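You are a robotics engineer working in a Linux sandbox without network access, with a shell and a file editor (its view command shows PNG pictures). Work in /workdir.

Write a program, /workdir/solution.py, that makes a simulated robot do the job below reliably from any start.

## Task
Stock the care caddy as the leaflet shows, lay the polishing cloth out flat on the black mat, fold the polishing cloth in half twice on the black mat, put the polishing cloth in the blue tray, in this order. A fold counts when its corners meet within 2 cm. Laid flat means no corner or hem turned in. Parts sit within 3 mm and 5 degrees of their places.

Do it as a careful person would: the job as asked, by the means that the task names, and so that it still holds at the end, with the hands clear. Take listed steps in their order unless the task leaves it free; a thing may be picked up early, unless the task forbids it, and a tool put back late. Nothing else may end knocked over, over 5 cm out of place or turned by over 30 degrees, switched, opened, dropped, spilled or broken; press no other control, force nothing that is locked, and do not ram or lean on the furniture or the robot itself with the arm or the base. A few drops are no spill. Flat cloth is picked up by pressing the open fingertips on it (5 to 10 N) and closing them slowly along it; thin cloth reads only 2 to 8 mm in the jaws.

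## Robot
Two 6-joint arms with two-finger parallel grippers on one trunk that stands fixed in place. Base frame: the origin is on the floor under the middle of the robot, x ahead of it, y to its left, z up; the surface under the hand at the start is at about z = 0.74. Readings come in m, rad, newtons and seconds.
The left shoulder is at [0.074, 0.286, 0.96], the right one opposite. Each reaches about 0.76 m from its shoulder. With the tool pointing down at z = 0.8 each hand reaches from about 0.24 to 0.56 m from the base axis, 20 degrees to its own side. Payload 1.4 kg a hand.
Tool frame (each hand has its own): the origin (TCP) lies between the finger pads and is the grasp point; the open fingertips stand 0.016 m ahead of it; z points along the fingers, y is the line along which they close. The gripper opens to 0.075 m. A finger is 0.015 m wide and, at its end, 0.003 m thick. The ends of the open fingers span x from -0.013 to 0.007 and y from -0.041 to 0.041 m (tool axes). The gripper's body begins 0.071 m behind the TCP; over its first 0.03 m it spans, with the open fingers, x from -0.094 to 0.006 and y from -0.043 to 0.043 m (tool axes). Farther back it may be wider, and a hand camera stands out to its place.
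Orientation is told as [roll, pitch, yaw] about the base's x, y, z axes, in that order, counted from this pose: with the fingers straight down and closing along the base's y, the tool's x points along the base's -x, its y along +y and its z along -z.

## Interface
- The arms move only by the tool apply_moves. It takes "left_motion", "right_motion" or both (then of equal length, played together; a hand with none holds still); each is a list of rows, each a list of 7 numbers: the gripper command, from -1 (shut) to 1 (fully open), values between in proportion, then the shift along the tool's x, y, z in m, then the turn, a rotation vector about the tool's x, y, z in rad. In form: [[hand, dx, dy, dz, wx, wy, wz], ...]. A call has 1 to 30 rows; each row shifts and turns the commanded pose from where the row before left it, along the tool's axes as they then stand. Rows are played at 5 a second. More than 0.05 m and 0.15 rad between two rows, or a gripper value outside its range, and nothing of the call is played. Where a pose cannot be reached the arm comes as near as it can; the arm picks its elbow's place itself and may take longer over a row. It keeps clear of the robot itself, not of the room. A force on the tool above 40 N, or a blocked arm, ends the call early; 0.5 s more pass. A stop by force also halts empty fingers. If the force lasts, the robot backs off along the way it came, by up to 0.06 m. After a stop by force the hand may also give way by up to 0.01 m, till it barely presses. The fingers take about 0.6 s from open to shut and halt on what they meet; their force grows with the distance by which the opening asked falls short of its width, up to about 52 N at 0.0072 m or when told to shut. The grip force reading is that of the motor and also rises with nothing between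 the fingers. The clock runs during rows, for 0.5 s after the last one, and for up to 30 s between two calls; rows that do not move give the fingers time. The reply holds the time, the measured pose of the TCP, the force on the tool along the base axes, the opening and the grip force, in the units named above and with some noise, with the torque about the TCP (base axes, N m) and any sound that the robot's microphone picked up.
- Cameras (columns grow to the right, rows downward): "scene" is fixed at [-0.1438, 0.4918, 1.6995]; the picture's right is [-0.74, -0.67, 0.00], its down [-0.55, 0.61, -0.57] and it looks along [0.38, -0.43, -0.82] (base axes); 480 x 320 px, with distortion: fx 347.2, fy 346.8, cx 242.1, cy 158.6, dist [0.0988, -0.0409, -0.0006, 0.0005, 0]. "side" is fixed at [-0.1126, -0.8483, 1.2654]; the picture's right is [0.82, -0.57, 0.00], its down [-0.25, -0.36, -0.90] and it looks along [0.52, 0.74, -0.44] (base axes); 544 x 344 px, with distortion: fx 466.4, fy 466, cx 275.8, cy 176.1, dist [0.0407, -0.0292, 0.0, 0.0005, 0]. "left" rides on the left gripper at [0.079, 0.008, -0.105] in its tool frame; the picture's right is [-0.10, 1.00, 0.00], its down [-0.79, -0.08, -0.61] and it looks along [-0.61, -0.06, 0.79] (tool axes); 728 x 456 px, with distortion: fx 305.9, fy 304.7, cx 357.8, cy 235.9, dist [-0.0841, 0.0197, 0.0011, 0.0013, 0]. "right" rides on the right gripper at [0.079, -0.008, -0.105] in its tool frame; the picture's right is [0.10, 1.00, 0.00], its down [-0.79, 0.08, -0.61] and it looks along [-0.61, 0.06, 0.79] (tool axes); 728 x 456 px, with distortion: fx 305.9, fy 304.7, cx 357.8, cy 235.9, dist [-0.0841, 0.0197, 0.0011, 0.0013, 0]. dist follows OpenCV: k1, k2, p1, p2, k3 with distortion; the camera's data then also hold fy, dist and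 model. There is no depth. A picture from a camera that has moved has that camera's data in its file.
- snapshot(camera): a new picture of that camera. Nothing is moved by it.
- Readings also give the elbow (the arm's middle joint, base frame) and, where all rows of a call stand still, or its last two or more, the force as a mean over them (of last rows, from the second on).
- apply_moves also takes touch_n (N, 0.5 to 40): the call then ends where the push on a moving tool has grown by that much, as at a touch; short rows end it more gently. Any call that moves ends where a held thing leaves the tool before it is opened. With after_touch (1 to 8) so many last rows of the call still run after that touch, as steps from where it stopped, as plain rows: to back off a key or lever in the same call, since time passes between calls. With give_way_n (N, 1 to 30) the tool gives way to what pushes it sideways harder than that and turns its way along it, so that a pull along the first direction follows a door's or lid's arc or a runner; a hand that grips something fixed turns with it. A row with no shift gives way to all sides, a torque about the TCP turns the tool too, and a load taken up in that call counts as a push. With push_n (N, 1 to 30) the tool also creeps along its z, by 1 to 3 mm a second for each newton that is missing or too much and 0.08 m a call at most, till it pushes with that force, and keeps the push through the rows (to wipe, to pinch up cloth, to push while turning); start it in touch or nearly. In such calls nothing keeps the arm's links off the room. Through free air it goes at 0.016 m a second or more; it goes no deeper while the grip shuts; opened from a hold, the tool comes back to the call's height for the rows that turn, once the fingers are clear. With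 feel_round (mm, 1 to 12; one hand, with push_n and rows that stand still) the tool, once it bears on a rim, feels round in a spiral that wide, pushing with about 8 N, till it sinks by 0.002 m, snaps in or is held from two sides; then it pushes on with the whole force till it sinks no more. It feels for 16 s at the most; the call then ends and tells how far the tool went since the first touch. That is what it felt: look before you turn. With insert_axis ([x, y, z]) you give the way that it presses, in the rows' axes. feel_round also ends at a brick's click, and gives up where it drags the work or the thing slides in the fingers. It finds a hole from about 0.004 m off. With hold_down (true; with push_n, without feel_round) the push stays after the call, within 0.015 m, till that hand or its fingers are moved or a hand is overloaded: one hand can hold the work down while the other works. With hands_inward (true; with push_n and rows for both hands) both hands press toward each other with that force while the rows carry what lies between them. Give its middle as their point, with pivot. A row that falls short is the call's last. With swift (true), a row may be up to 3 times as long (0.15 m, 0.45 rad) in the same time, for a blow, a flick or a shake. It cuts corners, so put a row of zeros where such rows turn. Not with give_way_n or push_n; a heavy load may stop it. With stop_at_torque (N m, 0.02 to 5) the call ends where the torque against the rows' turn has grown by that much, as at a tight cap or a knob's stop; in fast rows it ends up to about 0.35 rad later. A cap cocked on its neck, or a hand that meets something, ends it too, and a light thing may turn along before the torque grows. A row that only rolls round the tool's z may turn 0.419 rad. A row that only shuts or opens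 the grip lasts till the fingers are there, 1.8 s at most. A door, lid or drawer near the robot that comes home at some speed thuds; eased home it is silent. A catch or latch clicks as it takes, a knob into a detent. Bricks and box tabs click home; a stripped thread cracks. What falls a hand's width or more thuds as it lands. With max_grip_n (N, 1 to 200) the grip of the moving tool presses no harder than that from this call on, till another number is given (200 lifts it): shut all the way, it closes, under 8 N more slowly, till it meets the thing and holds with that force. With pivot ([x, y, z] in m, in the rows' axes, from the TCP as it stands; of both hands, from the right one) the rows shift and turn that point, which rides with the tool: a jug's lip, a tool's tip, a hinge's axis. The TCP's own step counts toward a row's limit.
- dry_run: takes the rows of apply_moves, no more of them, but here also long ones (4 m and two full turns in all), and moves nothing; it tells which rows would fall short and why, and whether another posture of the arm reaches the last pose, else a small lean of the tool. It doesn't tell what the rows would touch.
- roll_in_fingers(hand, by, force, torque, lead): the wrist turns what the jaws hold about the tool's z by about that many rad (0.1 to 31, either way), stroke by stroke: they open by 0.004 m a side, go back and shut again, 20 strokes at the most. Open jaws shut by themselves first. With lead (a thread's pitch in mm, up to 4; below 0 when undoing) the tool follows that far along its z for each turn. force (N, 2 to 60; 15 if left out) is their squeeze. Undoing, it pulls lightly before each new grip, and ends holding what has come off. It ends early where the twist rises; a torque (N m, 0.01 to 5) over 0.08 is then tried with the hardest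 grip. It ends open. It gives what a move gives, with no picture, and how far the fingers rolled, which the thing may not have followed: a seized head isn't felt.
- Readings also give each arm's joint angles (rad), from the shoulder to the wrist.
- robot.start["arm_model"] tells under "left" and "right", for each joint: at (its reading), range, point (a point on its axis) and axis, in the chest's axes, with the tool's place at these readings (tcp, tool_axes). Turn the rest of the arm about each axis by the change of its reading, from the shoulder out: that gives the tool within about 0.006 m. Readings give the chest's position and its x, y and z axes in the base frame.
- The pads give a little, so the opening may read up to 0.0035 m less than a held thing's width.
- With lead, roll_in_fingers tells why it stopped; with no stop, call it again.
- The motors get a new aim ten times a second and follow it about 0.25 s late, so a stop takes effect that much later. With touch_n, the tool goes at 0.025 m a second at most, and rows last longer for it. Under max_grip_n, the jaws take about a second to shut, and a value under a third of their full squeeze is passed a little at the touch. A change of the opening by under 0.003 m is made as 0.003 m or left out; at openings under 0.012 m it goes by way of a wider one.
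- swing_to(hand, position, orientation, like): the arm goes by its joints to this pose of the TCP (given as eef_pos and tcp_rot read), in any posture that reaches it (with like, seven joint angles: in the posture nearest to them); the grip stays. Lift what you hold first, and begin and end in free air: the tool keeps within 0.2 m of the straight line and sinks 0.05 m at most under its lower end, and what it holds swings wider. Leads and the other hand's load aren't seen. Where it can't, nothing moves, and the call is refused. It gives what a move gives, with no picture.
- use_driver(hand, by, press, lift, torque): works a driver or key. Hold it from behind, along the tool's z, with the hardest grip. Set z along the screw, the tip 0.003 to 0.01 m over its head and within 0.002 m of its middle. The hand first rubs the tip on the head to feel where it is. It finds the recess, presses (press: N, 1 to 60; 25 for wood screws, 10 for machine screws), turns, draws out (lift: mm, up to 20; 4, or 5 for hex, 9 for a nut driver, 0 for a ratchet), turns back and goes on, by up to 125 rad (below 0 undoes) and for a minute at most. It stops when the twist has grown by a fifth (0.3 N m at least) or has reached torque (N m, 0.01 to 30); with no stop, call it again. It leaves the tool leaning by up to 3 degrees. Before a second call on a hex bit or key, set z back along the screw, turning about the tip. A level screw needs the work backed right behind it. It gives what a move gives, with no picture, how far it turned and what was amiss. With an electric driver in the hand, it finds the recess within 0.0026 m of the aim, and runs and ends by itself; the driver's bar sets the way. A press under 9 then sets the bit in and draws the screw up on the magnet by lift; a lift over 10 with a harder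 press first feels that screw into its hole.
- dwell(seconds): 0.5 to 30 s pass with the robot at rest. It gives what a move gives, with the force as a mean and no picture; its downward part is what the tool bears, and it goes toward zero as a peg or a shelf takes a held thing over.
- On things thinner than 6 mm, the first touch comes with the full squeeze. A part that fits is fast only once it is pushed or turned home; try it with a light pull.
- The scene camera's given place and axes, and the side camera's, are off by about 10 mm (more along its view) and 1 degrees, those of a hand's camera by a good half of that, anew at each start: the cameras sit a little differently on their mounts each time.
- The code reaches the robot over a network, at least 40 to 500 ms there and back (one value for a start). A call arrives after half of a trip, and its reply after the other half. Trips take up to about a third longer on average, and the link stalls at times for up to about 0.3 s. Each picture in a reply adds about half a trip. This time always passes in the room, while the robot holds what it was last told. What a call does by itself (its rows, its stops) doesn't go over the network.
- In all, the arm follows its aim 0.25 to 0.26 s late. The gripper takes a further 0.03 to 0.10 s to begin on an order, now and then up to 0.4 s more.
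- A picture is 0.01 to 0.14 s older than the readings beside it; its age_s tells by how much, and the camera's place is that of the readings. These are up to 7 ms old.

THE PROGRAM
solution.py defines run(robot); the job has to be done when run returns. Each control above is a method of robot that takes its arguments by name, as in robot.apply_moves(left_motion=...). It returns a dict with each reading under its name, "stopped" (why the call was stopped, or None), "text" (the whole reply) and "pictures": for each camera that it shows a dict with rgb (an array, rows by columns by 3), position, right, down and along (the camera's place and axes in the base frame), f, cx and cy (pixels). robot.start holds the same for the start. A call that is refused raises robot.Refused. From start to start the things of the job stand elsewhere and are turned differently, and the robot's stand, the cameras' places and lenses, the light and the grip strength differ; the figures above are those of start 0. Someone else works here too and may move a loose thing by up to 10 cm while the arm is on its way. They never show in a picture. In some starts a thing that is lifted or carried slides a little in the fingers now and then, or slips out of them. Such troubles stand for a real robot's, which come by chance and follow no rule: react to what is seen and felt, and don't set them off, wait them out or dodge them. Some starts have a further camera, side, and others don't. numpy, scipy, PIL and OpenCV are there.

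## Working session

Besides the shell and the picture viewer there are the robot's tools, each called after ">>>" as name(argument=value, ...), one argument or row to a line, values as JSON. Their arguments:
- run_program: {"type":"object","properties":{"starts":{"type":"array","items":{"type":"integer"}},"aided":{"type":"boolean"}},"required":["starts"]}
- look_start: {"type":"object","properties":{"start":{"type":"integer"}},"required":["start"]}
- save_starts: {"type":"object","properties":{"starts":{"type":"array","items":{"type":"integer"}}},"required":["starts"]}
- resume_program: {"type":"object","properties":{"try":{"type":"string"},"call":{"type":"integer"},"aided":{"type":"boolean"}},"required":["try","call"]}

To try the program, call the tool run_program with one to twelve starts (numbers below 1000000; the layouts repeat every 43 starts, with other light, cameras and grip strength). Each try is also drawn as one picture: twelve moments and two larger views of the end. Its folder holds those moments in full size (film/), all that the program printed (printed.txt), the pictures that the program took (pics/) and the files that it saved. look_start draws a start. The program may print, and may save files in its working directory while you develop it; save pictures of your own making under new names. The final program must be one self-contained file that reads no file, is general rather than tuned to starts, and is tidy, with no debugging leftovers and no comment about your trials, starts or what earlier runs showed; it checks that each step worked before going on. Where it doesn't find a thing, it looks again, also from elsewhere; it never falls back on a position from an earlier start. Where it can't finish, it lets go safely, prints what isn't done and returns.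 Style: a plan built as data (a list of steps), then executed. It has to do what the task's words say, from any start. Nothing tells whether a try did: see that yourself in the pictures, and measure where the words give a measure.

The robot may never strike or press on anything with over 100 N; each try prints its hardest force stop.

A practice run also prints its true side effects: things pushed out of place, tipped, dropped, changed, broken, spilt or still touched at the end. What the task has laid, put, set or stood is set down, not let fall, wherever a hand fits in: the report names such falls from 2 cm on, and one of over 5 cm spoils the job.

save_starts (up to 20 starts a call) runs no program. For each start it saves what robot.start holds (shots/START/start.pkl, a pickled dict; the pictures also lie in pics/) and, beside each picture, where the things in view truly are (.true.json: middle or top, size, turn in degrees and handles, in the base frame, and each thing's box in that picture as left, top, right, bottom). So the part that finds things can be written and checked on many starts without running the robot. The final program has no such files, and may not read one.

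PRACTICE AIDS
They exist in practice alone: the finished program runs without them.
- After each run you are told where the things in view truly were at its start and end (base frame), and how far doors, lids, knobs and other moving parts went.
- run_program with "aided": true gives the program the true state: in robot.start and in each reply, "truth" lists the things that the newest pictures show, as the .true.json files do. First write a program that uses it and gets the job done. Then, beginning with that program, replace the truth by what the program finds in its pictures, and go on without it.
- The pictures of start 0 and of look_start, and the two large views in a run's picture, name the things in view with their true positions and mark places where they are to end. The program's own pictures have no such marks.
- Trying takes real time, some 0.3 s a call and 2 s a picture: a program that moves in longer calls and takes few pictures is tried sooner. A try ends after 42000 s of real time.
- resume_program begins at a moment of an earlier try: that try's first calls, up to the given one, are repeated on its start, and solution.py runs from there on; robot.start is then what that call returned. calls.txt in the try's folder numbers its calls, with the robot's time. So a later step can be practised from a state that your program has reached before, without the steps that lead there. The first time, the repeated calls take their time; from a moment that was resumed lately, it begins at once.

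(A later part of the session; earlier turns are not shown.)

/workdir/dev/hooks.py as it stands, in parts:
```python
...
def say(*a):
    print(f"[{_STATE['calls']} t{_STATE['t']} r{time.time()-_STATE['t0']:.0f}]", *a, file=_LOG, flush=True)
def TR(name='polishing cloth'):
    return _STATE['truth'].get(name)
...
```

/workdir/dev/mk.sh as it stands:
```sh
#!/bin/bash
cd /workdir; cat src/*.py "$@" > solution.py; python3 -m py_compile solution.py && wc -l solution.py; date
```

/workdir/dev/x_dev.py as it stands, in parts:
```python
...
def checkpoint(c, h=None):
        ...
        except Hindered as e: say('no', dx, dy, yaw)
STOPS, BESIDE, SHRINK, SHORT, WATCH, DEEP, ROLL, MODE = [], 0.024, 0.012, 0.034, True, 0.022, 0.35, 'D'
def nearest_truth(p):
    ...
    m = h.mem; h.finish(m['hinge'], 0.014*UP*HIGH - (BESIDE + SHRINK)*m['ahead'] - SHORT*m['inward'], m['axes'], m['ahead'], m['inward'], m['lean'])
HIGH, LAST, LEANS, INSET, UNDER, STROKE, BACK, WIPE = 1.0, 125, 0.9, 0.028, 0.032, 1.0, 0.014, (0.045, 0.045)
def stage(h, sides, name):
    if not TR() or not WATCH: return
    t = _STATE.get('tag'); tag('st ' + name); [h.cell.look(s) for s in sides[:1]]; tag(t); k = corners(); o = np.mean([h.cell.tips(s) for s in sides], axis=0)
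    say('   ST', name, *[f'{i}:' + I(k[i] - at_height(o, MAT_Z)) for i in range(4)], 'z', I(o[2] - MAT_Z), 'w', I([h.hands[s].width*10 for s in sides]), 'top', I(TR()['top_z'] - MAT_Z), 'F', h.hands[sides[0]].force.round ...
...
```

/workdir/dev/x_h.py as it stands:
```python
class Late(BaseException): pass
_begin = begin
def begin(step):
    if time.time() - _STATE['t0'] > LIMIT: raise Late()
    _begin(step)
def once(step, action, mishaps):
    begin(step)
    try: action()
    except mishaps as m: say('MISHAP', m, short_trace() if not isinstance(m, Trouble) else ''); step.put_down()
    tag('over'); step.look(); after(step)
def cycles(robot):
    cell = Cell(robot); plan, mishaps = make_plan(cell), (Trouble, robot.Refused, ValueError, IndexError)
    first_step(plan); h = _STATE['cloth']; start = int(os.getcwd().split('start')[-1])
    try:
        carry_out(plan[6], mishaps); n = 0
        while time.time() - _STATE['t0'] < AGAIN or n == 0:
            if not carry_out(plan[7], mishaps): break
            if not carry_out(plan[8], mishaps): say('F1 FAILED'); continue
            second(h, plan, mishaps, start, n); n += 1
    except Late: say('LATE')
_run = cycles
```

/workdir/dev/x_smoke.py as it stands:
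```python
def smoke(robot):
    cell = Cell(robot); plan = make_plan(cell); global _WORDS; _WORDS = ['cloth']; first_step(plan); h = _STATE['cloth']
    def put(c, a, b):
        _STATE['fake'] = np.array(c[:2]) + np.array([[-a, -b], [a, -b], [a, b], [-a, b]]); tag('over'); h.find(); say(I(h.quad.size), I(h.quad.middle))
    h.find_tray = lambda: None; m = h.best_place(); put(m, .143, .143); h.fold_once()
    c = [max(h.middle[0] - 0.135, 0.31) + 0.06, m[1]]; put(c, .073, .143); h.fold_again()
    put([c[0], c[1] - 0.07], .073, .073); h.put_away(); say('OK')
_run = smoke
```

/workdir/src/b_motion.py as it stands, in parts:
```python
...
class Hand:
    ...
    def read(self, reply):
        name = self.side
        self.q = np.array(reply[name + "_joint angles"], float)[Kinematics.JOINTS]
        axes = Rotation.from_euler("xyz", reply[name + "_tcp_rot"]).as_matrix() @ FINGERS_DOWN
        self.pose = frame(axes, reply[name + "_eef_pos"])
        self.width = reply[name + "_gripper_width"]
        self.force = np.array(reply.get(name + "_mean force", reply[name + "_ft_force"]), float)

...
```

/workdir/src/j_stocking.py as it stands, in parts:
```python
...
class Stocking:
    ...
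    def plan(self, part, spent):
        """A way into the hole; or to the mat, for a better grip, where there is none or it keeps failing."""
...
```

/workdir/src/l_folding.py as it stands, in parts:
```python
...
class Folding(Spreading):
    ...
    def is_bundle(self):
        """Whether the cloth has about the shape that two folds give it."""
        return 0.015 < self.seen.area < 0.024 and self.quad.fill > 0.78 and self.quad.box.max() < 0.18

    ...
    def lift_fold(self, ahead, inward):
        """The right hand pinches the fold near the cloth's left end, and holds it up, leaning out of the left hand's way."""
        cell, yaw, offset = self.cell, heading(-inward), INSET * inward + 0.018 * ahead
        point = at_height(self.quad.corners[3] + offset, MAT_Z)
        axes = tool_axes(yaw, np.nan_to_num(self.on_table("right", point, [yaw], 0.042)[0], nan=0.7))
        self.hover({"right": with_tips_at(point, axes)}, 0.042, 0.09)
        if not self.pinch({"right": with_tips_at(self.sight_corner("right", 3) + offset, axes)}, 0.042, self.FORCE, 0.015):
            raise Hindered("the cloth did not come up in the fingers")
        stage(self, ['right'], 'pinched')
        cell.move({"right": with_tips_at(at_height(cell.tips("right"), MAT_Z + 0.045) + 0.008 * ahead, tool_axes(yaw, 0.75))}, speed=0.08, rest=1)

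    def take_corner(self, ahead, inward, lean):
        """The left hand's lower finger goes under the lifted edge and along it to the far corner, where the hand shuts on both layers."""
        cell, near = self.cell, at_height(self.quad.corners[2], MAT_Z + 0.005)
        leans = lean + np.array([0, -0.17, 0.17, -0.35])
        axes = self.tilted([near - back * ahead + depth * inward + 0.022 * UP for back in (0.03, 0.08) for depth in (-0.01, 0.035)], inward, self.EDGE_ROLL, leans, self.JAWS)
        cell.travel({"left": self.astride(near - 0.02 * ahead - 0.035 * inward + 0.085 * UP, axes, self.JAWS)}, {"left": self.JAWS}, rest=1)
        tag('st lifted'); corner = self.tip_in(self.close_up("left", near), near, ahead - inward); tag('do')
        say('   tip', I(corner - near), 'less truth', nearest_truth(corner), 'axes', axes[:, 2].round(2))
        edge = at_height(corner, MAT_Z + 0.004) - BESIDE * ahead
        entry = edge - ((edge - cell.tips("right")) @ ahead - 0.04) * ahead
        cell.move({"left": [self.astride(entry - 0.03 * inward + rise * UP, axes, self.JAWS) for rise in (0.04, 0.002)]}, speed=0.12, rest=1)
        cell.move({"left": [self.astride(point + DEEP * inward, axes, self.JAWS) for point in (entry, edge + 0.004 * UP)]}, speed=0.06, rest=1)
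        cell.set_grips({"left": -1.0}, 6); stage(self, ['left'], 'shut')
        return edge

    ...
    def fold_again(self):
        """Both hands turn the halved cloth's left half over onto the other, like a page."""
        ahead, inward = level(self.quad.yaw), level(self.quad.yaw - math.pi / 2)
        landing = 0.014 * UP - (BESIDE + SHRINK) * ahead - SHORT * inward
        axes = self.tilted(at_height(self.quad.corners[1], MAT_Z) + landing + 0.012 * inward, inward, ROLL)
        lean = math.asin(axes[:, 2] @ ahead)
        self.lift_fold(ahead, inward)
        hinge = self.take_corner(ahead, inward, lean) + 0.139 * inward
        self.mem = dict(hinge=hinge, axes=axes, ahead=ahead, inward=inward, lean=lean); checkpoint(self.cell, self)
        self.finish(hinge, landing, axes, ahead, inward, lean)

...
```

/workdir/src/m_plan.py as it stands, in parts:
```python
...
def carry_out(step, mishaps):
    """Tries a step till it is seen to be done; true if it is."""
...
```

View /workdir/view/a.png

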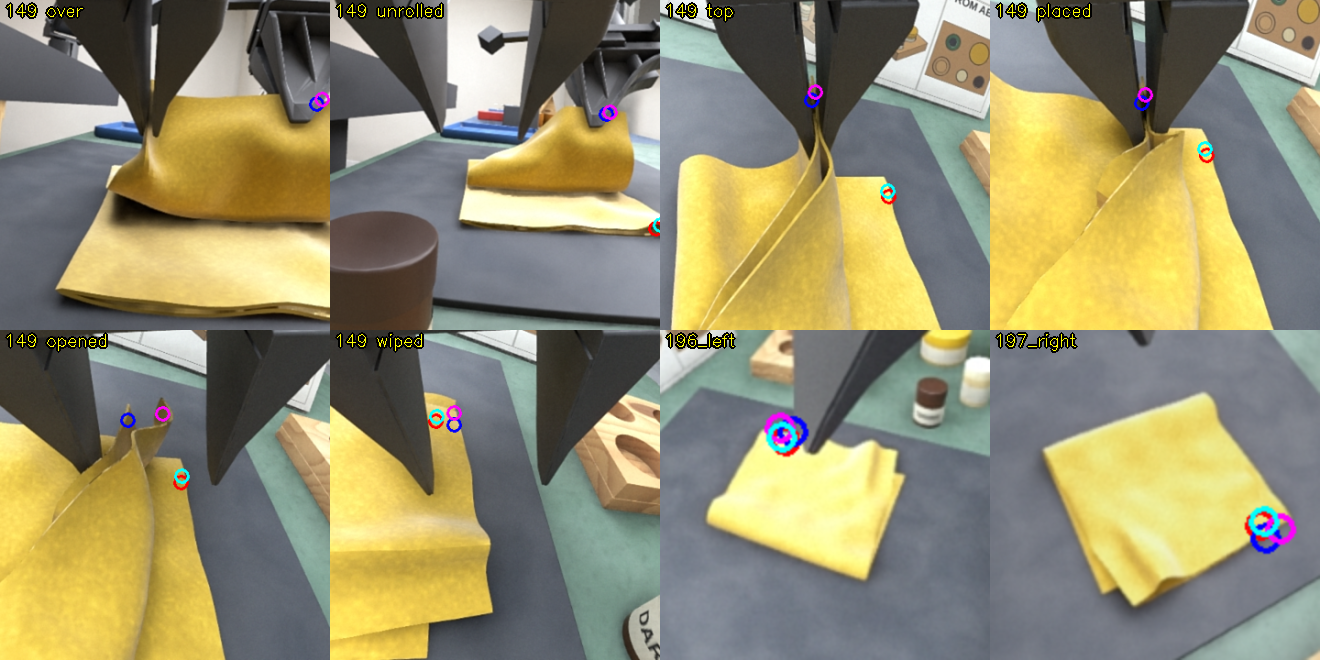

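```bash
cd /workdir && cp -r src bak_src_149 && python3 - <<'E'
p='src/l_folding.py'; s=open(p).read()
s=s.replace("INSET * inward + 0.018 * ahead","INSET * inward + 0.013 * ahead").replace("[yaw], 0.042)","[yaw], 0.036)").replace("axes)}, 0.042, 0.09)","axes)}, 0.036, 0.09)").replace("axes)}, 0.042, self.FORCE","axes)}, 0.036, self.FORCE")
s=s.replace("        self.mem = dict(hinge=hinge, axes=axes, ahead=ahead, inward=inward, lean=lean); checkpoint(self.cell, self)\n","        self.mem = dict(hinge=hinge, axes=axes, ahead=ahead, inward=inward, lean=lean); checkpoint(self.cell, self); del self.mem\n")
s=s.replace("stage(self, ['left'], 'shut')\n        return","stage(self, ['left'], 'taken')\n        return")
open(p,'w').write(s)
p='dev/x_dev.py'; s=open(p).read()
s=s.replace("1.0, 125, 0.9, 0.028, 0.032, 1.0, 0.014, (0.045, 0.045)","1.0, 125, 0.9, 0.024, 0.032, 1.0, 0.016, (0.038, 0.055)").replace("[], 0.024, 0.012, 0.034, True","[], 0.024, 0.012, 0.047, True")
s=s.replace("    if not TR() or not WATCH: return","    if not TR() or not WATCH or (WATCH is not True and name not in WATCH): return")
open(p,'w').write(s)
E
cat > dev/x_v.py <<'E'
def second(h, plan, mishaps, start, n):
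    say('   quartered', carry_out(plan[9], mishaps))
    if h.is_bundle(): say('   in tray', carry_out(plan[10], mishaps))
WATCH = ['taken', 'placed', 'shut']
E
dev/mk.sh dev/hooks.py dev/x_dev.py dev/x_smoke.py; timeout 300 ./py dev/fake.py 5 2500 2>&1 | tail -4 | cut -c1-150; dev/mk.sh dev/hooks.py dev/x_dev.py dev/x_h.py dev/x_v.py; echo "150 cloth" >> dev/resume.txt; cat dev/ls.sh
```

```text
2916 solution.py
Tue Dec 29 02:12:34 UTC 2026
[94 t112.0 r9]    ST in 0:[214,-280,0] 1:[214,-560,0] 2:[-6,-560,0] 3:[-6,-280,0] z 20 w [30] top 59 F [1. 0. 1.]
[96 t114.2 r9] OK
[96 t114.2 r9] END

2933 solution.py
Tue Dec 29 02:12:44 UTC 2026
#!/bin/bash
# dev/ls.sh RUN [starts...]
r=$1; shift; cd /workdir/runs
for d in $( [ $# -gt 0 ] && for s in "$@"; do echo ${r}_start$s; done || ls -d ${r}_start*); do echo "== $d"; grep -v "${X:-no plan\|note\|mat \[}" $d/log.txt | sed 's/np.float64//g; s/np.int64//g; s/ r[0-9]*\]/]/; s/STATE //; s/ t[0-9.]*\]/]/' | cut -c1-${N:-210}; done
```

>>> run_program(
  starts=[1,2,7,11,13,15,17,18,19,20,21,22],
  aided=true,
)

```text
start 1: the program ran to its end; ended at 14 s after 12 calls; force stops 0; side effects: none; picture: runs/150_start1/film.png
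truly, at the start (base frame, m): floor oil bottle middle [0.496, -0.47, 0.79], turned -82.0 degrees; beeswax jar middle [0.398, -0.307, 0.76], turned -86.0 degrees; felt buffer middle [0.374, -0.43, 0.764], turned 149.0 degrees; light stain pot middle [0.309, -0.308, 0.763], turned 63.0 degrees; dark stain pot middle [0.312, -0.244, 0.763], turned -3.0 degrees; polishing cloth middle [0.656, 0.312, 0.762], its own corners [[0.618, 0.295, 0.741], [0.689, 0.221, 0.741], [0.615, 0.256, 0.757], [0.686, 0.434, 0.741]], 21% lying open; black mat top [0.453, -0.02, 0.744], turned -90.0 degrees; tray top [0.409, 0.331, 0.744], turned -96.0 degrees; yellow lead middle [0.331, -0.66, 0.743]; yellow plug middle [0.43, -0.63, 0.747], turned -90.0 degrees; blue tray middle [0.409, 0.331, 0.75], turned -96.0 degrees; yellow plug middle [0.43, -0.69, 0.747], turned -90.0 degrees; care caddy middle [0.523, -0.345, 0.753], turned -90.0 degrees; gypsum cube middle [0.523, -0.698, 0.775], turned -90.0 degrees; red plug middle [0.43, -0.774, 0.747], turned -90.0 degrees; cement cube middle [0.523, -0.776, 0.775], turned -90.0 degrees
truly, at the end (base frame, m): floor oil bottle middle [0.496, -0.47, 0.79], turned -82.0 degrees; beeswax jar middle [0.398, -0.307, 0.76], turned -86.0 degrees; felt buffer middle [0.374, -0.43, 0.764], turned 149.0 degrees; light stain pot middle [0.309, -0.308, 0.763], turned 63.0 degrees; dark stain pot middle [0.312, -0.244, 0.763], turned -3.0 degrees; polishing cloth middle [0.656, 0.312, 0.762], its own corners [[0.618, 0.295, 0.741], [0.689, 0.221, 0.741], [0.615, 0.256, 0.757], [0.686, 0.434, 0.741]], 21% lying open; black mat top [0.453, -0.02, 0.744], turned -90.0 degrees; tray top [0.409, 0.331, 0.744], turned -96.0 degrees; blue tray middle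 [0.409, 0.331, 0.75], turned -96.0 degrees; care caddy middle [0.523, -0.345, 0.753], turned -90.0 degrees; leaflet middle [0.789, -0.196, 0.873], turned -96.0 degrees; shipping label middle [0.423, 0.605, 0.815], turned -90.0 degrees; label feeder middle [0.449, 0.605, 0.777], turned -90.0 degrees

start 2: the program ran to its end; ended at 18 s after 12 calls; force stops 0; side effects: none; picture: runs/150_start2/film.png
truly, at the start (base frame, m): floor oil bottle middle [0.287, -0.136, 0.79], turned -171.0 degrees; beeswax jar middle [0.266, -0.22, 0.76], turned -117.0 degrees; felt buffer middle [0.222, -0.304, 0.764], turned -170.0 degrees; light stain pot middle [0.348, -0.331, 0.763], turned 10.0 degrees; dark stain pot middle [0.208, -0.112, 0.763], turned 158.0 degrees; polishing cloth middle [0.549, 0.512, 0.766], its own corners [[0.507, 0.484, 0.741], [0.568, 0.4, 0.741], [0.494, 0.47, 0.759], [0.601, 0.571, 0.741]], 20% lying open; black mat top [0.353, 0.13, 0.744], turned -90.0 degrees; tray top [0.284, 0.485, 0.744], turned -99.0 degrees; care caddy middle [0.423, -0.195, 0.753], turned -90.0 degrees; blue tray middle [0.284, 0.485, 0.75], turned -99.0 degrees; leaflet middle [0.664, -0.119, 0.873], turned -91.0 degrees
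truly, at the end (base frame, m): floor oil bottle middle [0.287, -0.136, 0.79], turned -171.0 degrees; beeswax jar middle [0.266, -0.22, 0.76], turned -117.0 degrees; felt buffer middle [0.222, -0.304, 0.764], turned -170.0 degrees; light stain pot middle [0.348, -0.331, 0.763], turned 10.0 degrees; dark stain pot middle [0.208, -0.112, 0.763], turned 158.0 degrees; polishing cloth middle [0.549, 0.512, 0.766], its own corners [[0.507, 0.484, 0.741], [0.568, 0.4, 0.741], [0.494, 0.47, 0.759], [0.601, 0.571, 0.741]], 20% lying open; black mat top [0.353, 0.13, 0.744], turned -90.0 degrees; tray top [0.284, 0.485, 0.744], turned -99.0 degrees; care caddy middle [0.423, -0.195, 0.753], turned -90.0 degrees; blue tray middle [0.284, 0.485, 0.75], turned -99.0 degrees; leaflet middle [0.664, -0.119, 0.873], turned -91.0 degrees

start 7: the program ran to its end; ended at 15 s after 12 calls; force stops 0; side effects: none; picture: runs/150_start7/film.png
truly, at the start (base frame, m): floor oil bottle middle [0.312, -0.274, 0.79], turned 96.0 degrees; beeswax jar middle [0.243, -0.261, 0.76], turned 76.0 degrees; felt buffer middle [0.285, -0.419, 0.764], turned 162.0 degrees; light stain pot middle [0.233, -0.331, 0.763], turned -6.0 degrees; dark stain pot middle [0.362, -0.435, 0.763], turned -20.0 degrees; polishing cloth middle [0.54, 0.428, 0.76], its own corners [[0.504, 0.431, 0.741], [0.512, 0.325, 0.741], [0.478, 0.382, 0.77], [0.638, 0.52, 0.746]], 21% lying open; black mat top [0.353, 0.03, 0.744], turned -90.0 degrees; tray top [0.271, 0.348, 0.744], turned -91.0 degrees; care caddy middle [0.423, -0.295, 0.753], turned -90.0 degrees; blue tray middle [0.271, 0.348, 0.75], turned -91.0 degrees; leaflet middle [0.722, -0.19, 0.873], turned -90.0 degrees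; yellow plug middle [0.33, -0.58, 0.747], turned -90.0 degrees
truly, at the end (base frame, m): floor oil bottle middle [0.312, -0.274, 0.79], turned 96.0 degrees; beeswax jar middle [0.243, -0.261, 0.76], turned 76.0 degrees; felt buffer middle [0.285, -0.419, 0.764], turned 162.0 degrees; light stain pot middle [0.233, -0.331, 0.763], turned -6.0 degrees; dark stain pot middle [0.362, -0.435, 0.763], turned -20.0 degrees; polishing cloth middle [0.54, 0.428, 0.76], its own corners [[0.504, 0.431, 0.741], [0.512, 0.325, 0.741], [0.478, 0.382, 0.77], [0.638, 0.52, 0.746]], 21% lying open; black mat top [0.353, 0.03, 0.744], turned -90.0 degrees; tray top [0.271, 0.348, 0.744], turned -91.0 degrees; care caddy middle [0.423, -0.295, 0.753], turned -90.0 degrees; blue tray middle [0.271, 0.348, 0.75], turned -91.0 degrees; leaflet middle [0.722, -0.19, 0.873], turned -90.0 degrees

start 11: the program ran to its end; ended at 13 s after 12 calls; force stops 0; side effects: none; picture: runs/150_start11/film.png
truly, at the start (base frame, m): floor oil bottle middle [0.339, -0.159, 0.79], turned -101.0 degrees; beeswax jar middle [0.271, -0.266, 0.76], turned -94.0 degrees; felt buffer middle [0.279, -0.347, 0.764], turned -168.0 degrees; light stain pot middle [0.261, -0.174, 0.763], turned -137.0 degrees; dark stain pot middle [0.373, -0.358, 0.763], turned 6.0 degrees; polishing cloth middle [0.552, 0.415, 0.759], its own corners [[0.512, 0.406, 0.741], [0.52, 0.305, 0.741], [0.493, 0.383, 0.762], [0.637, 0.516, 0.742]], 24% lying open; black mat top [0.403, 0.08, 0.744], turned -90.0 degrees; tray top [0.357, 0.417, 0.744], turned -90.0 degrees; yellow lead middle [0.281, -0.56, 0.743]; yellow plug middle [0.38, -0.53, 0.747], turned -90.0 degrees; yellow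 plug middle [0.38, -0.59, 0.747], turned -90.0 degrees; gypsum cube middle [0.473, -0.598, 0.775], turned -90.0 degrees; red plug middle [0.38, -0.674, 0.747], turned -90.0 degrees; cement cube middle [0.473, -0.676, 0.775], turned -90.0 degrees; care caddy middle [0.473, -0.245, 0.753], turned -90.0 degrees; blue tray middle [0.357, 0.417, 0.75], turned -90.0 degrees
truly, at the end (base frame, m): floor oil bottle middle [0.339, -0.159, 0.79], turned -101.0 degrees; beeswax jar middle [0.271, -0.266, 0.76], turned -94.0 degrees; felt buffer middle [0.279, -0.347, 0.764], turned -168.0 degrees; light stain pot middle [0.261, -0.174, 0.763], turned -137.0 degrees; dark stain pot middle [0.373, -0.358, 0.763], turned 6.0 degrees; polishing cloth middle [0.552, 0.415, 0.759], its own corners [[0.512, 0.406, 0.741], [0.52, 0.305, 0.741], [0.493, 0.383, 0.762], [0.637, 0.516, 0.742]], 24% lying open; black mat top [0.403, 0.08, 0.744], turned -90.0 degrees; tray top [0.357, 0.417, 0.744], turned -90.0 degrees; care caddy middle [0.473, -0.245, 0.753], turned -90.0 degrees; blue tray middle [0.357, 0.417, 0.75], turned -90.0 degrees; leaflet middle [0.72, -0.176, 0.873], turned -100.0 degrees; shipping label middle [0.373, 0.705, 0.815], turned -90.0 degrees

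start 13: the program ran to its end; ended at 16 s after 12 calls; force stops 0; side effects: none; picture: runs/150_start13/film.png
truly, at the start (base frame, m): floor oil bottle middle [0.373, -0.299, 0.79], turned 87.0 degrees; beeswax jar middle [0.413, -0.411, 0.76], turned 158.0 degrees; felt buffer middle [0.443, -0.312, 0.764], turned -15.0 degrees; light stain pot middle [0.325, -0.433, 0.763], turned 100.0 degrees; dark stain pot middle [0.359, -0.496, 0.763], turned 97.0 degrees; polishing cloth middle [0.658, 0.355, 0.761], its own corners [[0.626, 0.358, 0.741], [0.642, 0.261, 0.741], [0.606, 0.317, 0.756], [0.75, 0.443, 0.743]], 23% lying open; black mat top [0.503, -0.02, 0.744], turned -90.0 degrees; tray top [0.437, 0.3, 0.744], turned -84.0 degrees; yellow lead middle [0.381, -0.66, 0.743]; yellow plug middle [0.48, -0.63, 0.747], turned -90.0 degrees; blue tray middle [0.437, 0.3, 0.75], turned -84.0 degrees; yellow plug middle [0.48, -0.69, 0.747], turned -90.0 degrees; care caddy middle [0.573, -0.345, 0.753], turned -90.0 degrees; red plug middle [0.48, -0.774, 0.747], turned -90.0 degrees
truly, at the end (base frame, m): floor oil bottle middle [0.373, -0.299, 0.79], turned 87.0 degrees; beeswax jar middle [0.413, -0.411, 0.76], turned 158.0 degrees; felt buffer middle [0.443, -0.312, 0.764], turned -15.0 degrees; light stain pot middle [0.325, -0.433, 0.763], turned 100.0 degrees; dark stain pot middle [0.359, -0.496, 0.763], turned 97.0 degrees; polishing cloth middle [0.658, 0.355, 0.761], its own corners [[0.626, 0.358, 0.741], [0.642, 0.261, 0.741], [0.606, 0.317, 0.756], [0.75, 0.443, 0.743]], 23% lying open; black mat top [0.503, -0.02, 0.744], turned -90.0 degrees; tray top [0.437, 0.3, 0.744], turned -84.0 degrees; care caddy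 middle [0.573, -0.345, 0.753], turned -90.0 degrees; blue tray middle [0.437, 0.3, 0.75], turned -84.0 degrees; leaflet middle [0.83, -0.2, 0.873], turned -95.0 degrees; shipping label middle [0.473, 0.605, 0.815], turned -90.0 degrees

start 15: the program ran to its end; ended at 13 s after 12 calls; force stops 0; side effects: none; picture: runs/150_start15/film.png
truly, at the start (base frame, m): floor oil bottle middle [0.32, -0.283, 0.79], turned -151.0 degrees; beeswax jar middle [0.298, -0.439, 0.76], turned 102.0 degrees; felt buffer middle [0.406, -0.413, 0.764], turned -164.0 degrees; light stain pot middle [0.368, -0.344, 0.763], turned 66.0 degrees; dark stain pot middle [0.539, -0.426, 0.763], turned -6.0 degrees; polishing cloth middle [0.61, 0.421, 0.764], its own corners [[0.568, 0.389, 0.741], [0.617, 0.307, 0.741], [0.563, 0.364, 0.773], [0.656, 0.501, 0.741]], 21% lying open; black mat top [0.453, 0.03, 0.744], turned -90.0 degrees; tray top [0.4, 0.376, 0.744], turned -85.0 degrees; care caddy middle [0.523, -0.295, 0.753], turned -90.0 degrees; blue tray middle [0.4, 0.376, 0.75], turned -85.0 degrees
truly, at the end (base frame, m): floor oil bottle middle [0.32, -0.283, 0.79], turned -151.0 degrees; beeswax jar middle [0.298, -0.439, 0.76], turned 102.0 degrees; felt buffer middle [0.406, -0.413, 0.764], turned -164.0 degrees; light stain pot middle [0.368, -0.344, 0.763], turned 66.0 degrees; dark stain pot middle [0.539, -0.426, 0.763], turned -6.0 degrees; polishing cloth middle [0.61, 0.421, 0.764], its own corners [[0.568, 0.389, 0.741], [0.617, 0.307, 0.741], [0.563, 0.364, 0.773], [0.656, 0.501, 0.741]], 21% lying open; black mat top [0.453, 0.03, 0.744], turned -90.0 degrees; tray top [0.4, 0.376, 0.744], turned -85.0 degrees; care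 caddy middle [0.523, -0.295, 0.753], turned -90.0 degrees; blue tray middle [0.4, 0.376, 0.75], turned -85.0 degrees; leaflet middle [0.792, -0.151, 0.873], turned -87.0 degrees; shipping label middle [0.423, 0.655, 0.815], turned -90.0 degrees

start 17: the program ran to its end; ended at 14 s after 12 calls; force stops 0; side effects: none; picture: runs/150_start17/film.png
truly, at the start (base frame, m): floor oil bottle middle [0.191, -0.484, 0.79], turned 1.0 degrees; beeswax jar middle [0.285, -0.32, 0.76], turned -64.0 degrees; felt buffer middle [0.339, -0.532, 0.764], turned 134.0 degrees; light stain pot middle [0.254, -0.492, 0.763], turned -174.0 degrees; dark stain pot middle [0.21, -0.35, 0.763], turned 122.0 degrees; polishing cloth middle [0.518, 0.268, 0.762], its own corners [[0.482, 0.276, 0.741], [0.483, 0.174, 0.741], [0.467, 0.266, 0.764], [0.613, 0.344, 0.742]], 20% lying open; black mat top [0.353, -0.07, 0.744], turned -90.0 degrees; tray top [0.288, 0.291, 0.744], turned -84.0 degrees; care caddy middle [0.423, -0.395, 0.753], turned -90.0 degrees; blue tray middle [0.288, 0.291, 0.75], turned -84.0 degrees; yellow plug middle [0.33, -0.68, 0.747], turned -90.0 degrees; leaflet middle [0.678, -0.173, 0.873], turned -103.0 degrees; yellow lead middle [0.231, -0.71, 0.743]; yellow plug middle [0.33, -0.74, 0.747], turned -90.0 degrees; gypsum cube middle [0.423, -0.748, 0.775], turned -90.0 degrees
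truly, at the end (base frame, m): floor oil bottle middle [0.191, -0.484, 0.79], turned 1.0 degrees; beeswax jar middle [0.285, -0.32, 0.76], turned -64.0 degrees; felt buffer middle [0.339, -0.532, 0.764], turned 134.0 degrees; light stain pot middle [0.254, -0.492, 0.763], turned -174.0 degrees; dark stain pot middle [0.21, -0.35, 0.763], turned 122.0 degrees; polishing cloth middle [0.518, 0.268, 0.762], its own corners [[0.482, 0.276, 0.741], [0.483, 0.174, 0.741], [0.467, 0.266, 0.764], [0.613, 0.344, 0.742]], 20% lying open; black mat top [0.353, -0.07, 0.744], turned -90.0 degrees; tray top [0.288, 0.291, 0.744], turned -84.0 degrees; blue tray middle [0.288, 0.291, 0.75], turned -84.0 degrees; care caddy middle [0.423, -0.395, 0.753], turned -90.0 degrees; leaflet middle [0.678, -0.173, 0.873], turned -103.0 degrees; shipping label middle [0.323, 0.555, 0.815], turned -90.0 degrees; label feeder middle [0.349, 0.555, 0.777], turned -90.0 degrees

start 18: the program ran to its end; ended at 12 s after 12 calls; force stops 0; side effects: none; picture: runs/150_start18/film.png
truly, at the start (base frame, m): floor oil bottle middle [0.361, -0.469, 0.79], turned -61.0 degrees; beeswax jar middle [0.344, -0.281, 0.76], turned 169.0 degrees; felt buffer middle [0.283, -0.498, 0.764], turned 169.0 degrees; light stain pot middle [0.286, -0.426, 0.763], turned -27.0 degrees; dark stain pot middle [0.346, -0.39, 0.763], turned -53.0 degrees; polishing cloth middle [0.548, 0.351, 0.756], its own corners [[0.504, 0.342, 0.741], [0.5, 0.246, 0.741], [0.487, 0.335, 0.744], [0.62, 0.471, 0.746]], 26% lying open; black mat top [0.403, -0.02, 0.744], turned -90.0 degrees; tray top [0.354, 0.305, 0.744], turned -86.0 degrees; yellow lead middle [0.281, -0.66, 0.743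]; yellow plug middle [0.38, -0.63, 0.747], turned -90.0 degrees; yellow plug middle [0.38, -0.69, 0.747], turned -90.0 degrees; gypsum cube middle [0.473, -0.698, 0.775], turned -90.0 degrees; care caddy middle [0.473, -0.345, 0.753], turned -90.0 degrees; blue tray middle [0.354, 0.305, 0.75], turned -86.0 degrees; red plug middle [0.38, -0.774, 0.747], turned -90.0 degrees; cement cube middle [0.473, -0.776, 0.775], turned -90.0 degrees
truly, at the end (base frame, m): floor oil bottle middle [0.361, -0.469, 0.79], turned -61.0 degrees; beeswax jar middle [0.344, -0.281, 0.76], turned 169.0 degrees; felt buffer middle [0.283, -0.498, 0.764], turned 169.0 degrees; light stain pot middle [0.286, -0.426, 0.763], turned -27.0 degrees; dark stain pot middle [0.346, -0.39, 0.763], turned -53.0 degrees; polishing cloth middle [0.548, 0.351, 0.756], its own corners [[0.504, 0.342, 0.741], [0.5, 0.246, 0.741], [0.487, 0.335, 0.744], [0.62, 0.471, 0.746]], 26% lying open; black mat top [0.403, -0.02, 0.744], turned -90.0 degrees; tray top [0.354, 0.305, 0.744], turned -86.0 degrees; care caddy middle [0.473, -0.345, 0.753], turned -90.0 degrees; blue tray middle [0.354, 0.305, 0.75], turned -86.0 degrees; leaflet middle [0.738, -0.19, 0.873], turned -86.0 degrees

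start 19: the program ran to its end; ended at 13 s after 12 calls; force stops 0; side effects: none; picture: runs/150_start19/film.png
truly, at the start (base frame, m): floor oil bottle middle [0.464, -0.472, 0.79], turned 162.0 degrees; beeswax jar middle [0.391, -0.268, 0.76], turned -98.0 degrees; felt buffer middle [0.429, -0.359, 0.764], turned 169.0 degrees; light stain pot middle [0.34, -0.362, 0.763], turned 16.0 degrees; dark stain pot middle [0.362, -0.462, 0.763], turned 46.0 degrees; polishing cloth middle [0.645, 0.309, 0.76], its own corners [[0.613, 0.287, 0.741], [0.688, 0.234, 0.741], [0.597, 0.26, 0.754], [0.688, 0.392, 0.744]], 19% lying open; black mat top [0.503, -0.02, 0.744], turned -90.0 degrees; tray top [0.441, 0.325, 0.744], turned -80.0 degrees; yellow lead middle [0.381, -0.66, 0.743]; yellow plug middle [0.48, -0.63, 0.747], turned -90.0 degrees; blue tray middle [0.441, 0.325, 0.75], turned -80.0 degrees; yellow plug middle [0.48, -0.69, 0.747], turned -90.0 degrees; care caddy middle [0.573, -0.345, 0.753], turned -90.0 degrees
truly, at the end (base frame, m): floor oil bottle middle [0.464, -0.472, 0.79], turned 162.0 degrees; beeswax jar middle [0.391, -0.268, 0.76], turned -98.0 degrees; felt buffer middle [0.429, -0.359, 0.764], turned 169.0 degrees; light stain pot middle [0.34, -0.362, 0.763], turned 16.0 degrees; dark stain pot middle [0.362, -0.462, 0.763], turned 46.0 degrees; polishing cloth middle [0.645, 0.309, 0.76], its own corners [[0.613, 0.287, 0.741], [0.688, 0.234, 0.741], [0.597, 0.26, 0.754], [0.688, 0.392, 0.744]], 19% lying open; black mat top [0.503, -0.02, 0.744], turned -90.0 degrees; tray top [0.441, 0.325, 0.744], turned -80.0 degrees; care caddy middle [0.573, -0.345, 0.753], turned -90.0 degrees; blue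 tray middle [0.441, 0.325, 0.75], turned -80.0 degrees; leaflet middle [0.838, -0.171, 0.873], turned -83.0 degrees; shipping label middle [0.473, 0.605, 0.815], turned -90.0 degrees

start 20: the program ran to its end; ended at 13 s after 12 calls; force stops 0; side effects: none; picture: runs/150_start20/film.png
truly, at the start (base frame, m): floor oil bottle middle [0.342, -0.546, 0.79], turned -21.0 degrees; beeswax jar middle [0.315, -0.387, 0.76], turned -94.0 degrees; felt buffer middle [0.259, -0.478, 0.764], turned -70.0 degrees; light stain pot middle [0.242, -0.353, 0.763], turned 80.0 degrees; dark stain pot middle [0.343, -0.314, 0.763], turned -43.0 degrees; polishing cloth middle [0.554, 0.246, 0.761], its own corners [[0.517, 0.223, 0.741], [0.58, 0.161, 0.741], [0.504, 0.189, 0.799], [0.602, 0.368, 0.741]], 20% lying open; black mat top [0.403, -0.07, 0.744], turned -90.0 degrees; tray top [0.324, 0.281, 0.744], turned -92.0 degrees; care caddy middle [0.473, -0.395, 0.753], turned -90.0 degrees; blue tray middle [0.324, 0.281, 0.75], turned -92.0 degrees; leaflet middle [0.728, -0.207, 0.873], turned -93.0 degrees
truly, at the end (base frame, m): floor oil bottle middle [0.342, -0.546, 0.79], turned -21.0 degrees; beeswax jar middle [0.315, -0.387, 0.76], turned -94.0 degrees; felt buffer middle [0.259, -0.478, 0.764], turned -70.0 degrees; light stain pot middle [0.242, -0.353, 0.763], turned 80.0 degrees; dark stain pot middle [0.343, -0.314, 0.763], turned -43.0 degrees; polishing cloth middle [0.554, 0.246, 0.761], its own corners [[0.517, 0.223, 0.741], [0.58, 0.161, 0.741], [0.504, 0.189, 0.799], [0.602, 0.368, 0.741]], 20% lying open; black mat top [0.403, -0.07, 0.744], turned -90.0 degrees; tray top [0.324, 0.281, 0.744], turned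 -92.0 degrees; care caddy middle [0.473, -0.395, 0.753], turned -90.0 degrees; blue tray middle [0.324, 0.281, 0.75], turned -92.0 degrees; leaflet middle [0.728, -0.207, 0.873], turned -93.0 degrees

start 21: the program ran to its end; ended at 18 s after 12 calls; force stops 0; side effects: none; picture: runs/150_start21/film.png
truly, at the start (base frame, m): floor oil bottle middle [0.269, -0.257, 0.79], turned -56.0 degrees; beeswax jar middle [0.295, -0.354, 0.76], turned -25.0 degrees; felt buffer middle [0.404, -0.49, 0.764], turned -131.0 degrees; light stain pot middle [0.294, -0.489, 0.763], turned -172.0 degrees; dark stain pot middle [0.259, -0.435, 0.763], turned 56.0 degrees; polishing cloth middle [0.512, 0.354, 0.759], its own corners [[0.484, 0.34, 0.741], [0.537, 0.263, 0.741], [0.456, 0.321, 0.741], [0.574, 0.452, 0.741]], 22% lying open; black mat top [0.403, -0.02, 0.744], turned -90.0 degrees; tray top [0.349, 0.329, 0.744], turned -85.0 degrees; care caddy middle [0.473, -0.345, 0.753], turned -90.0 degrees; blue tray middle [0.349, 0.329, 0.75], turned -85.0 degrees; leaflet middle [0.746, -0.118, 0.873], turned -79.0 degrees
truly, at the end (base frame, m): floor oil bottle middle [0.269, -0.257, 0.79], turned -56.0 degrees; beeswax jar middle [0.295, -0.354, 0.76], turned -25.0 degrees; felt buffer middle [0.404, -0.49, 0.764], turned -131.0 degrees; light stain pot middle [0.294, -0.489, 0.763], turned -172.0 degrees; dark stain pot middle [0.259, -0.435, 0.763], turned 56.0 degrees; polishing cloth middle [0.512, 0.354, 0.759], its own corners [[0.484, 0.34, 0.741], [0.537, 0.263, 0.741], [0.456, 0.321, 0.741], [0.574, 0.452, 0.741]], 22% lying open; black mat top [0.403, -0.02, 0.744], turned -90.0 degrees; tray top [0.349, 0.329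, 0.744], turned -85.0 degrees; care caddy middle [0.473, -0.345, 0.753], turned -90.0 degrees; blue tray middle [0.349, 0.329, 0.75], turned -85.0 degrees; leaflet middle [0.746, -0.118, 0.873], turned -79.0 degrees

start 22: the program ran to its end; ended at 20 s after 12 calls; force stops 0; side effects: none; picture: runs/150_start22/film.png
truly, at the start (base frame, m): floor oil bottle middle [0.232, -0.237, 0.79], turned -135.0 degrees; beeswax jar middle [0.245, -0.397, 0.76], turned 176.0 degrees; felt buffer middle [0.408, -0.374, 0.764], turned -83.0 degrees; light stain pot middle [0.303, -0.2, 0.763], turned -1.0 degrees; dark stain pot middle [0.227, -0.333, 0.763], turned -14.0 degrees; polishing cloth middle [0.566, 0.403, 0.762], its own corners [[0.521, 0.413, 0.741], [0.539, 0.313, 0.741], [0.494, 0.377, 0.767], [0.678, 0.45, 0.743]], 20% lying open; black mat top [0.353, 0.08, 0.744], turned -90.0 degrees; tray top [0.29, 0.398, 0.744], turned -91.0 degrees; care caddy middle [0.423, -0.245, 0.753], turned -90.0 degrees; blue tray middle [0.29, 0.398, 0.75], turned -91.0 degrees; leaflet middle [0.687, -0.142, 0.873], turned -95.0 degrees
truly, at the end (base frame, m): floor oil bottle middle [0.232, -0.237, 0.79], turned -135.0 degrees; beeswax jar middle [0.245, -0.397, 0.76], turned 176.0 degrees; felt buffer middle [0.408, -0.374, 0.764], turned -83.0 degrees; light stain pot middle [0.303, -0.2, 0.763], turned -1.0 degrees; dark stain pot middle [0.227, -0.333, 0.763], turned -14.0 degrees; polishing cloth middle [0.566, 0.403, 0.762], its own corners [[0.521, 0.413, 0.741], [0.539, 0.313, 0.741], [0.494, 0.377, 0.767], [0.678, 0.45, 0.743]], 20% lying open; black mat top [0.353, 0.08, 0.744], turned -90.0 degrees; tray top [0.29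, 0.398, 0.744], turned -91.0 degrees; blue tray middle [0.29, 0.398, 0.75], turned -91.0 degrees; care caddy middle [0.423, -0.245, 0.753], turned -90.0 degrees; leaflet middle [0.687, -0.142, 0.873], turned -95.0 degrees
```

```bash
cd /workdir && cat runs/150_start1/log.txt | cut -c1-600
```

```text
[12 t13.0 r39] CRASH File "solution.py", line 2906, in run | File "solution.py", line 2923, in cycles | File "solution.py", line 2737, in carry_out | File "solution.py", line 2912, in begin | NameError: name 'LIMIT' is not defined
[12 t13.0 r39] END
```

```bash
cd /workdir && echo "LIMIT, AGAIN = 3300, 1900" >> dev/x_v.py && dev/mk.sh dev/hooks.py dev/x_dev.py dev/x_h.py dev/x_v.py; echo "151 cloth" >> dev/resume.txt; python3 -m pyflakes solution.py 2>/dev/null | head; cat > dev/undefined.py <<'E'
import ast,builtins,sys
t=ast.parse(open('/workdir/solution.py').read()); d=set(dir(builtins))
for n in ast.walk(t):
    if isinstance(n,ast.Name) and not isinstance(n.ctx,ast.Load): d.add(n.id)
    elif isinstance(n,(ast.FunctionDef,ast.ClassDef)): d.add(n.name)
    elif isinstance(n,ast.arg): d.add(n.arg)
    elif isinstance(n,ast.alias): d.add((n.asname or n.name).split('.')[0])
    elif isinstance(n,ast.ExceptHandler) and n.name: d.add(n.name)
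print('undefined:',sorted({n.id for n in ast.walk(t) if isinstance(n,ast.Name) and n.id not in d}))
attrs={n.attr for n in ast.walk(t) if isinstance(n,ast.Attribute) and not isinstance(n.ctx,ast.Load)}
print('unknown self attrs:',sorted({n.attr for n in ast.walk(t) if isinstance(n,ast.Attribute) and ast.unparse(n.value) in('self','cell','self.cell','h','cloth','stocking','cell.rig','self.cell.rig') and n.attr not in d|attrs}))
E
python3 dev/undefined.py; sed -i 's|&& wc -l solution.py;|\&\& wc -l solution.py; python3 dev/undefined.py;|' dev/mk.sh
```

```text
2934 solution.py
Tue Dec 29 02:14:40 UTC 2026
undefined: []
unknown self attrs: ['__dict__']
```

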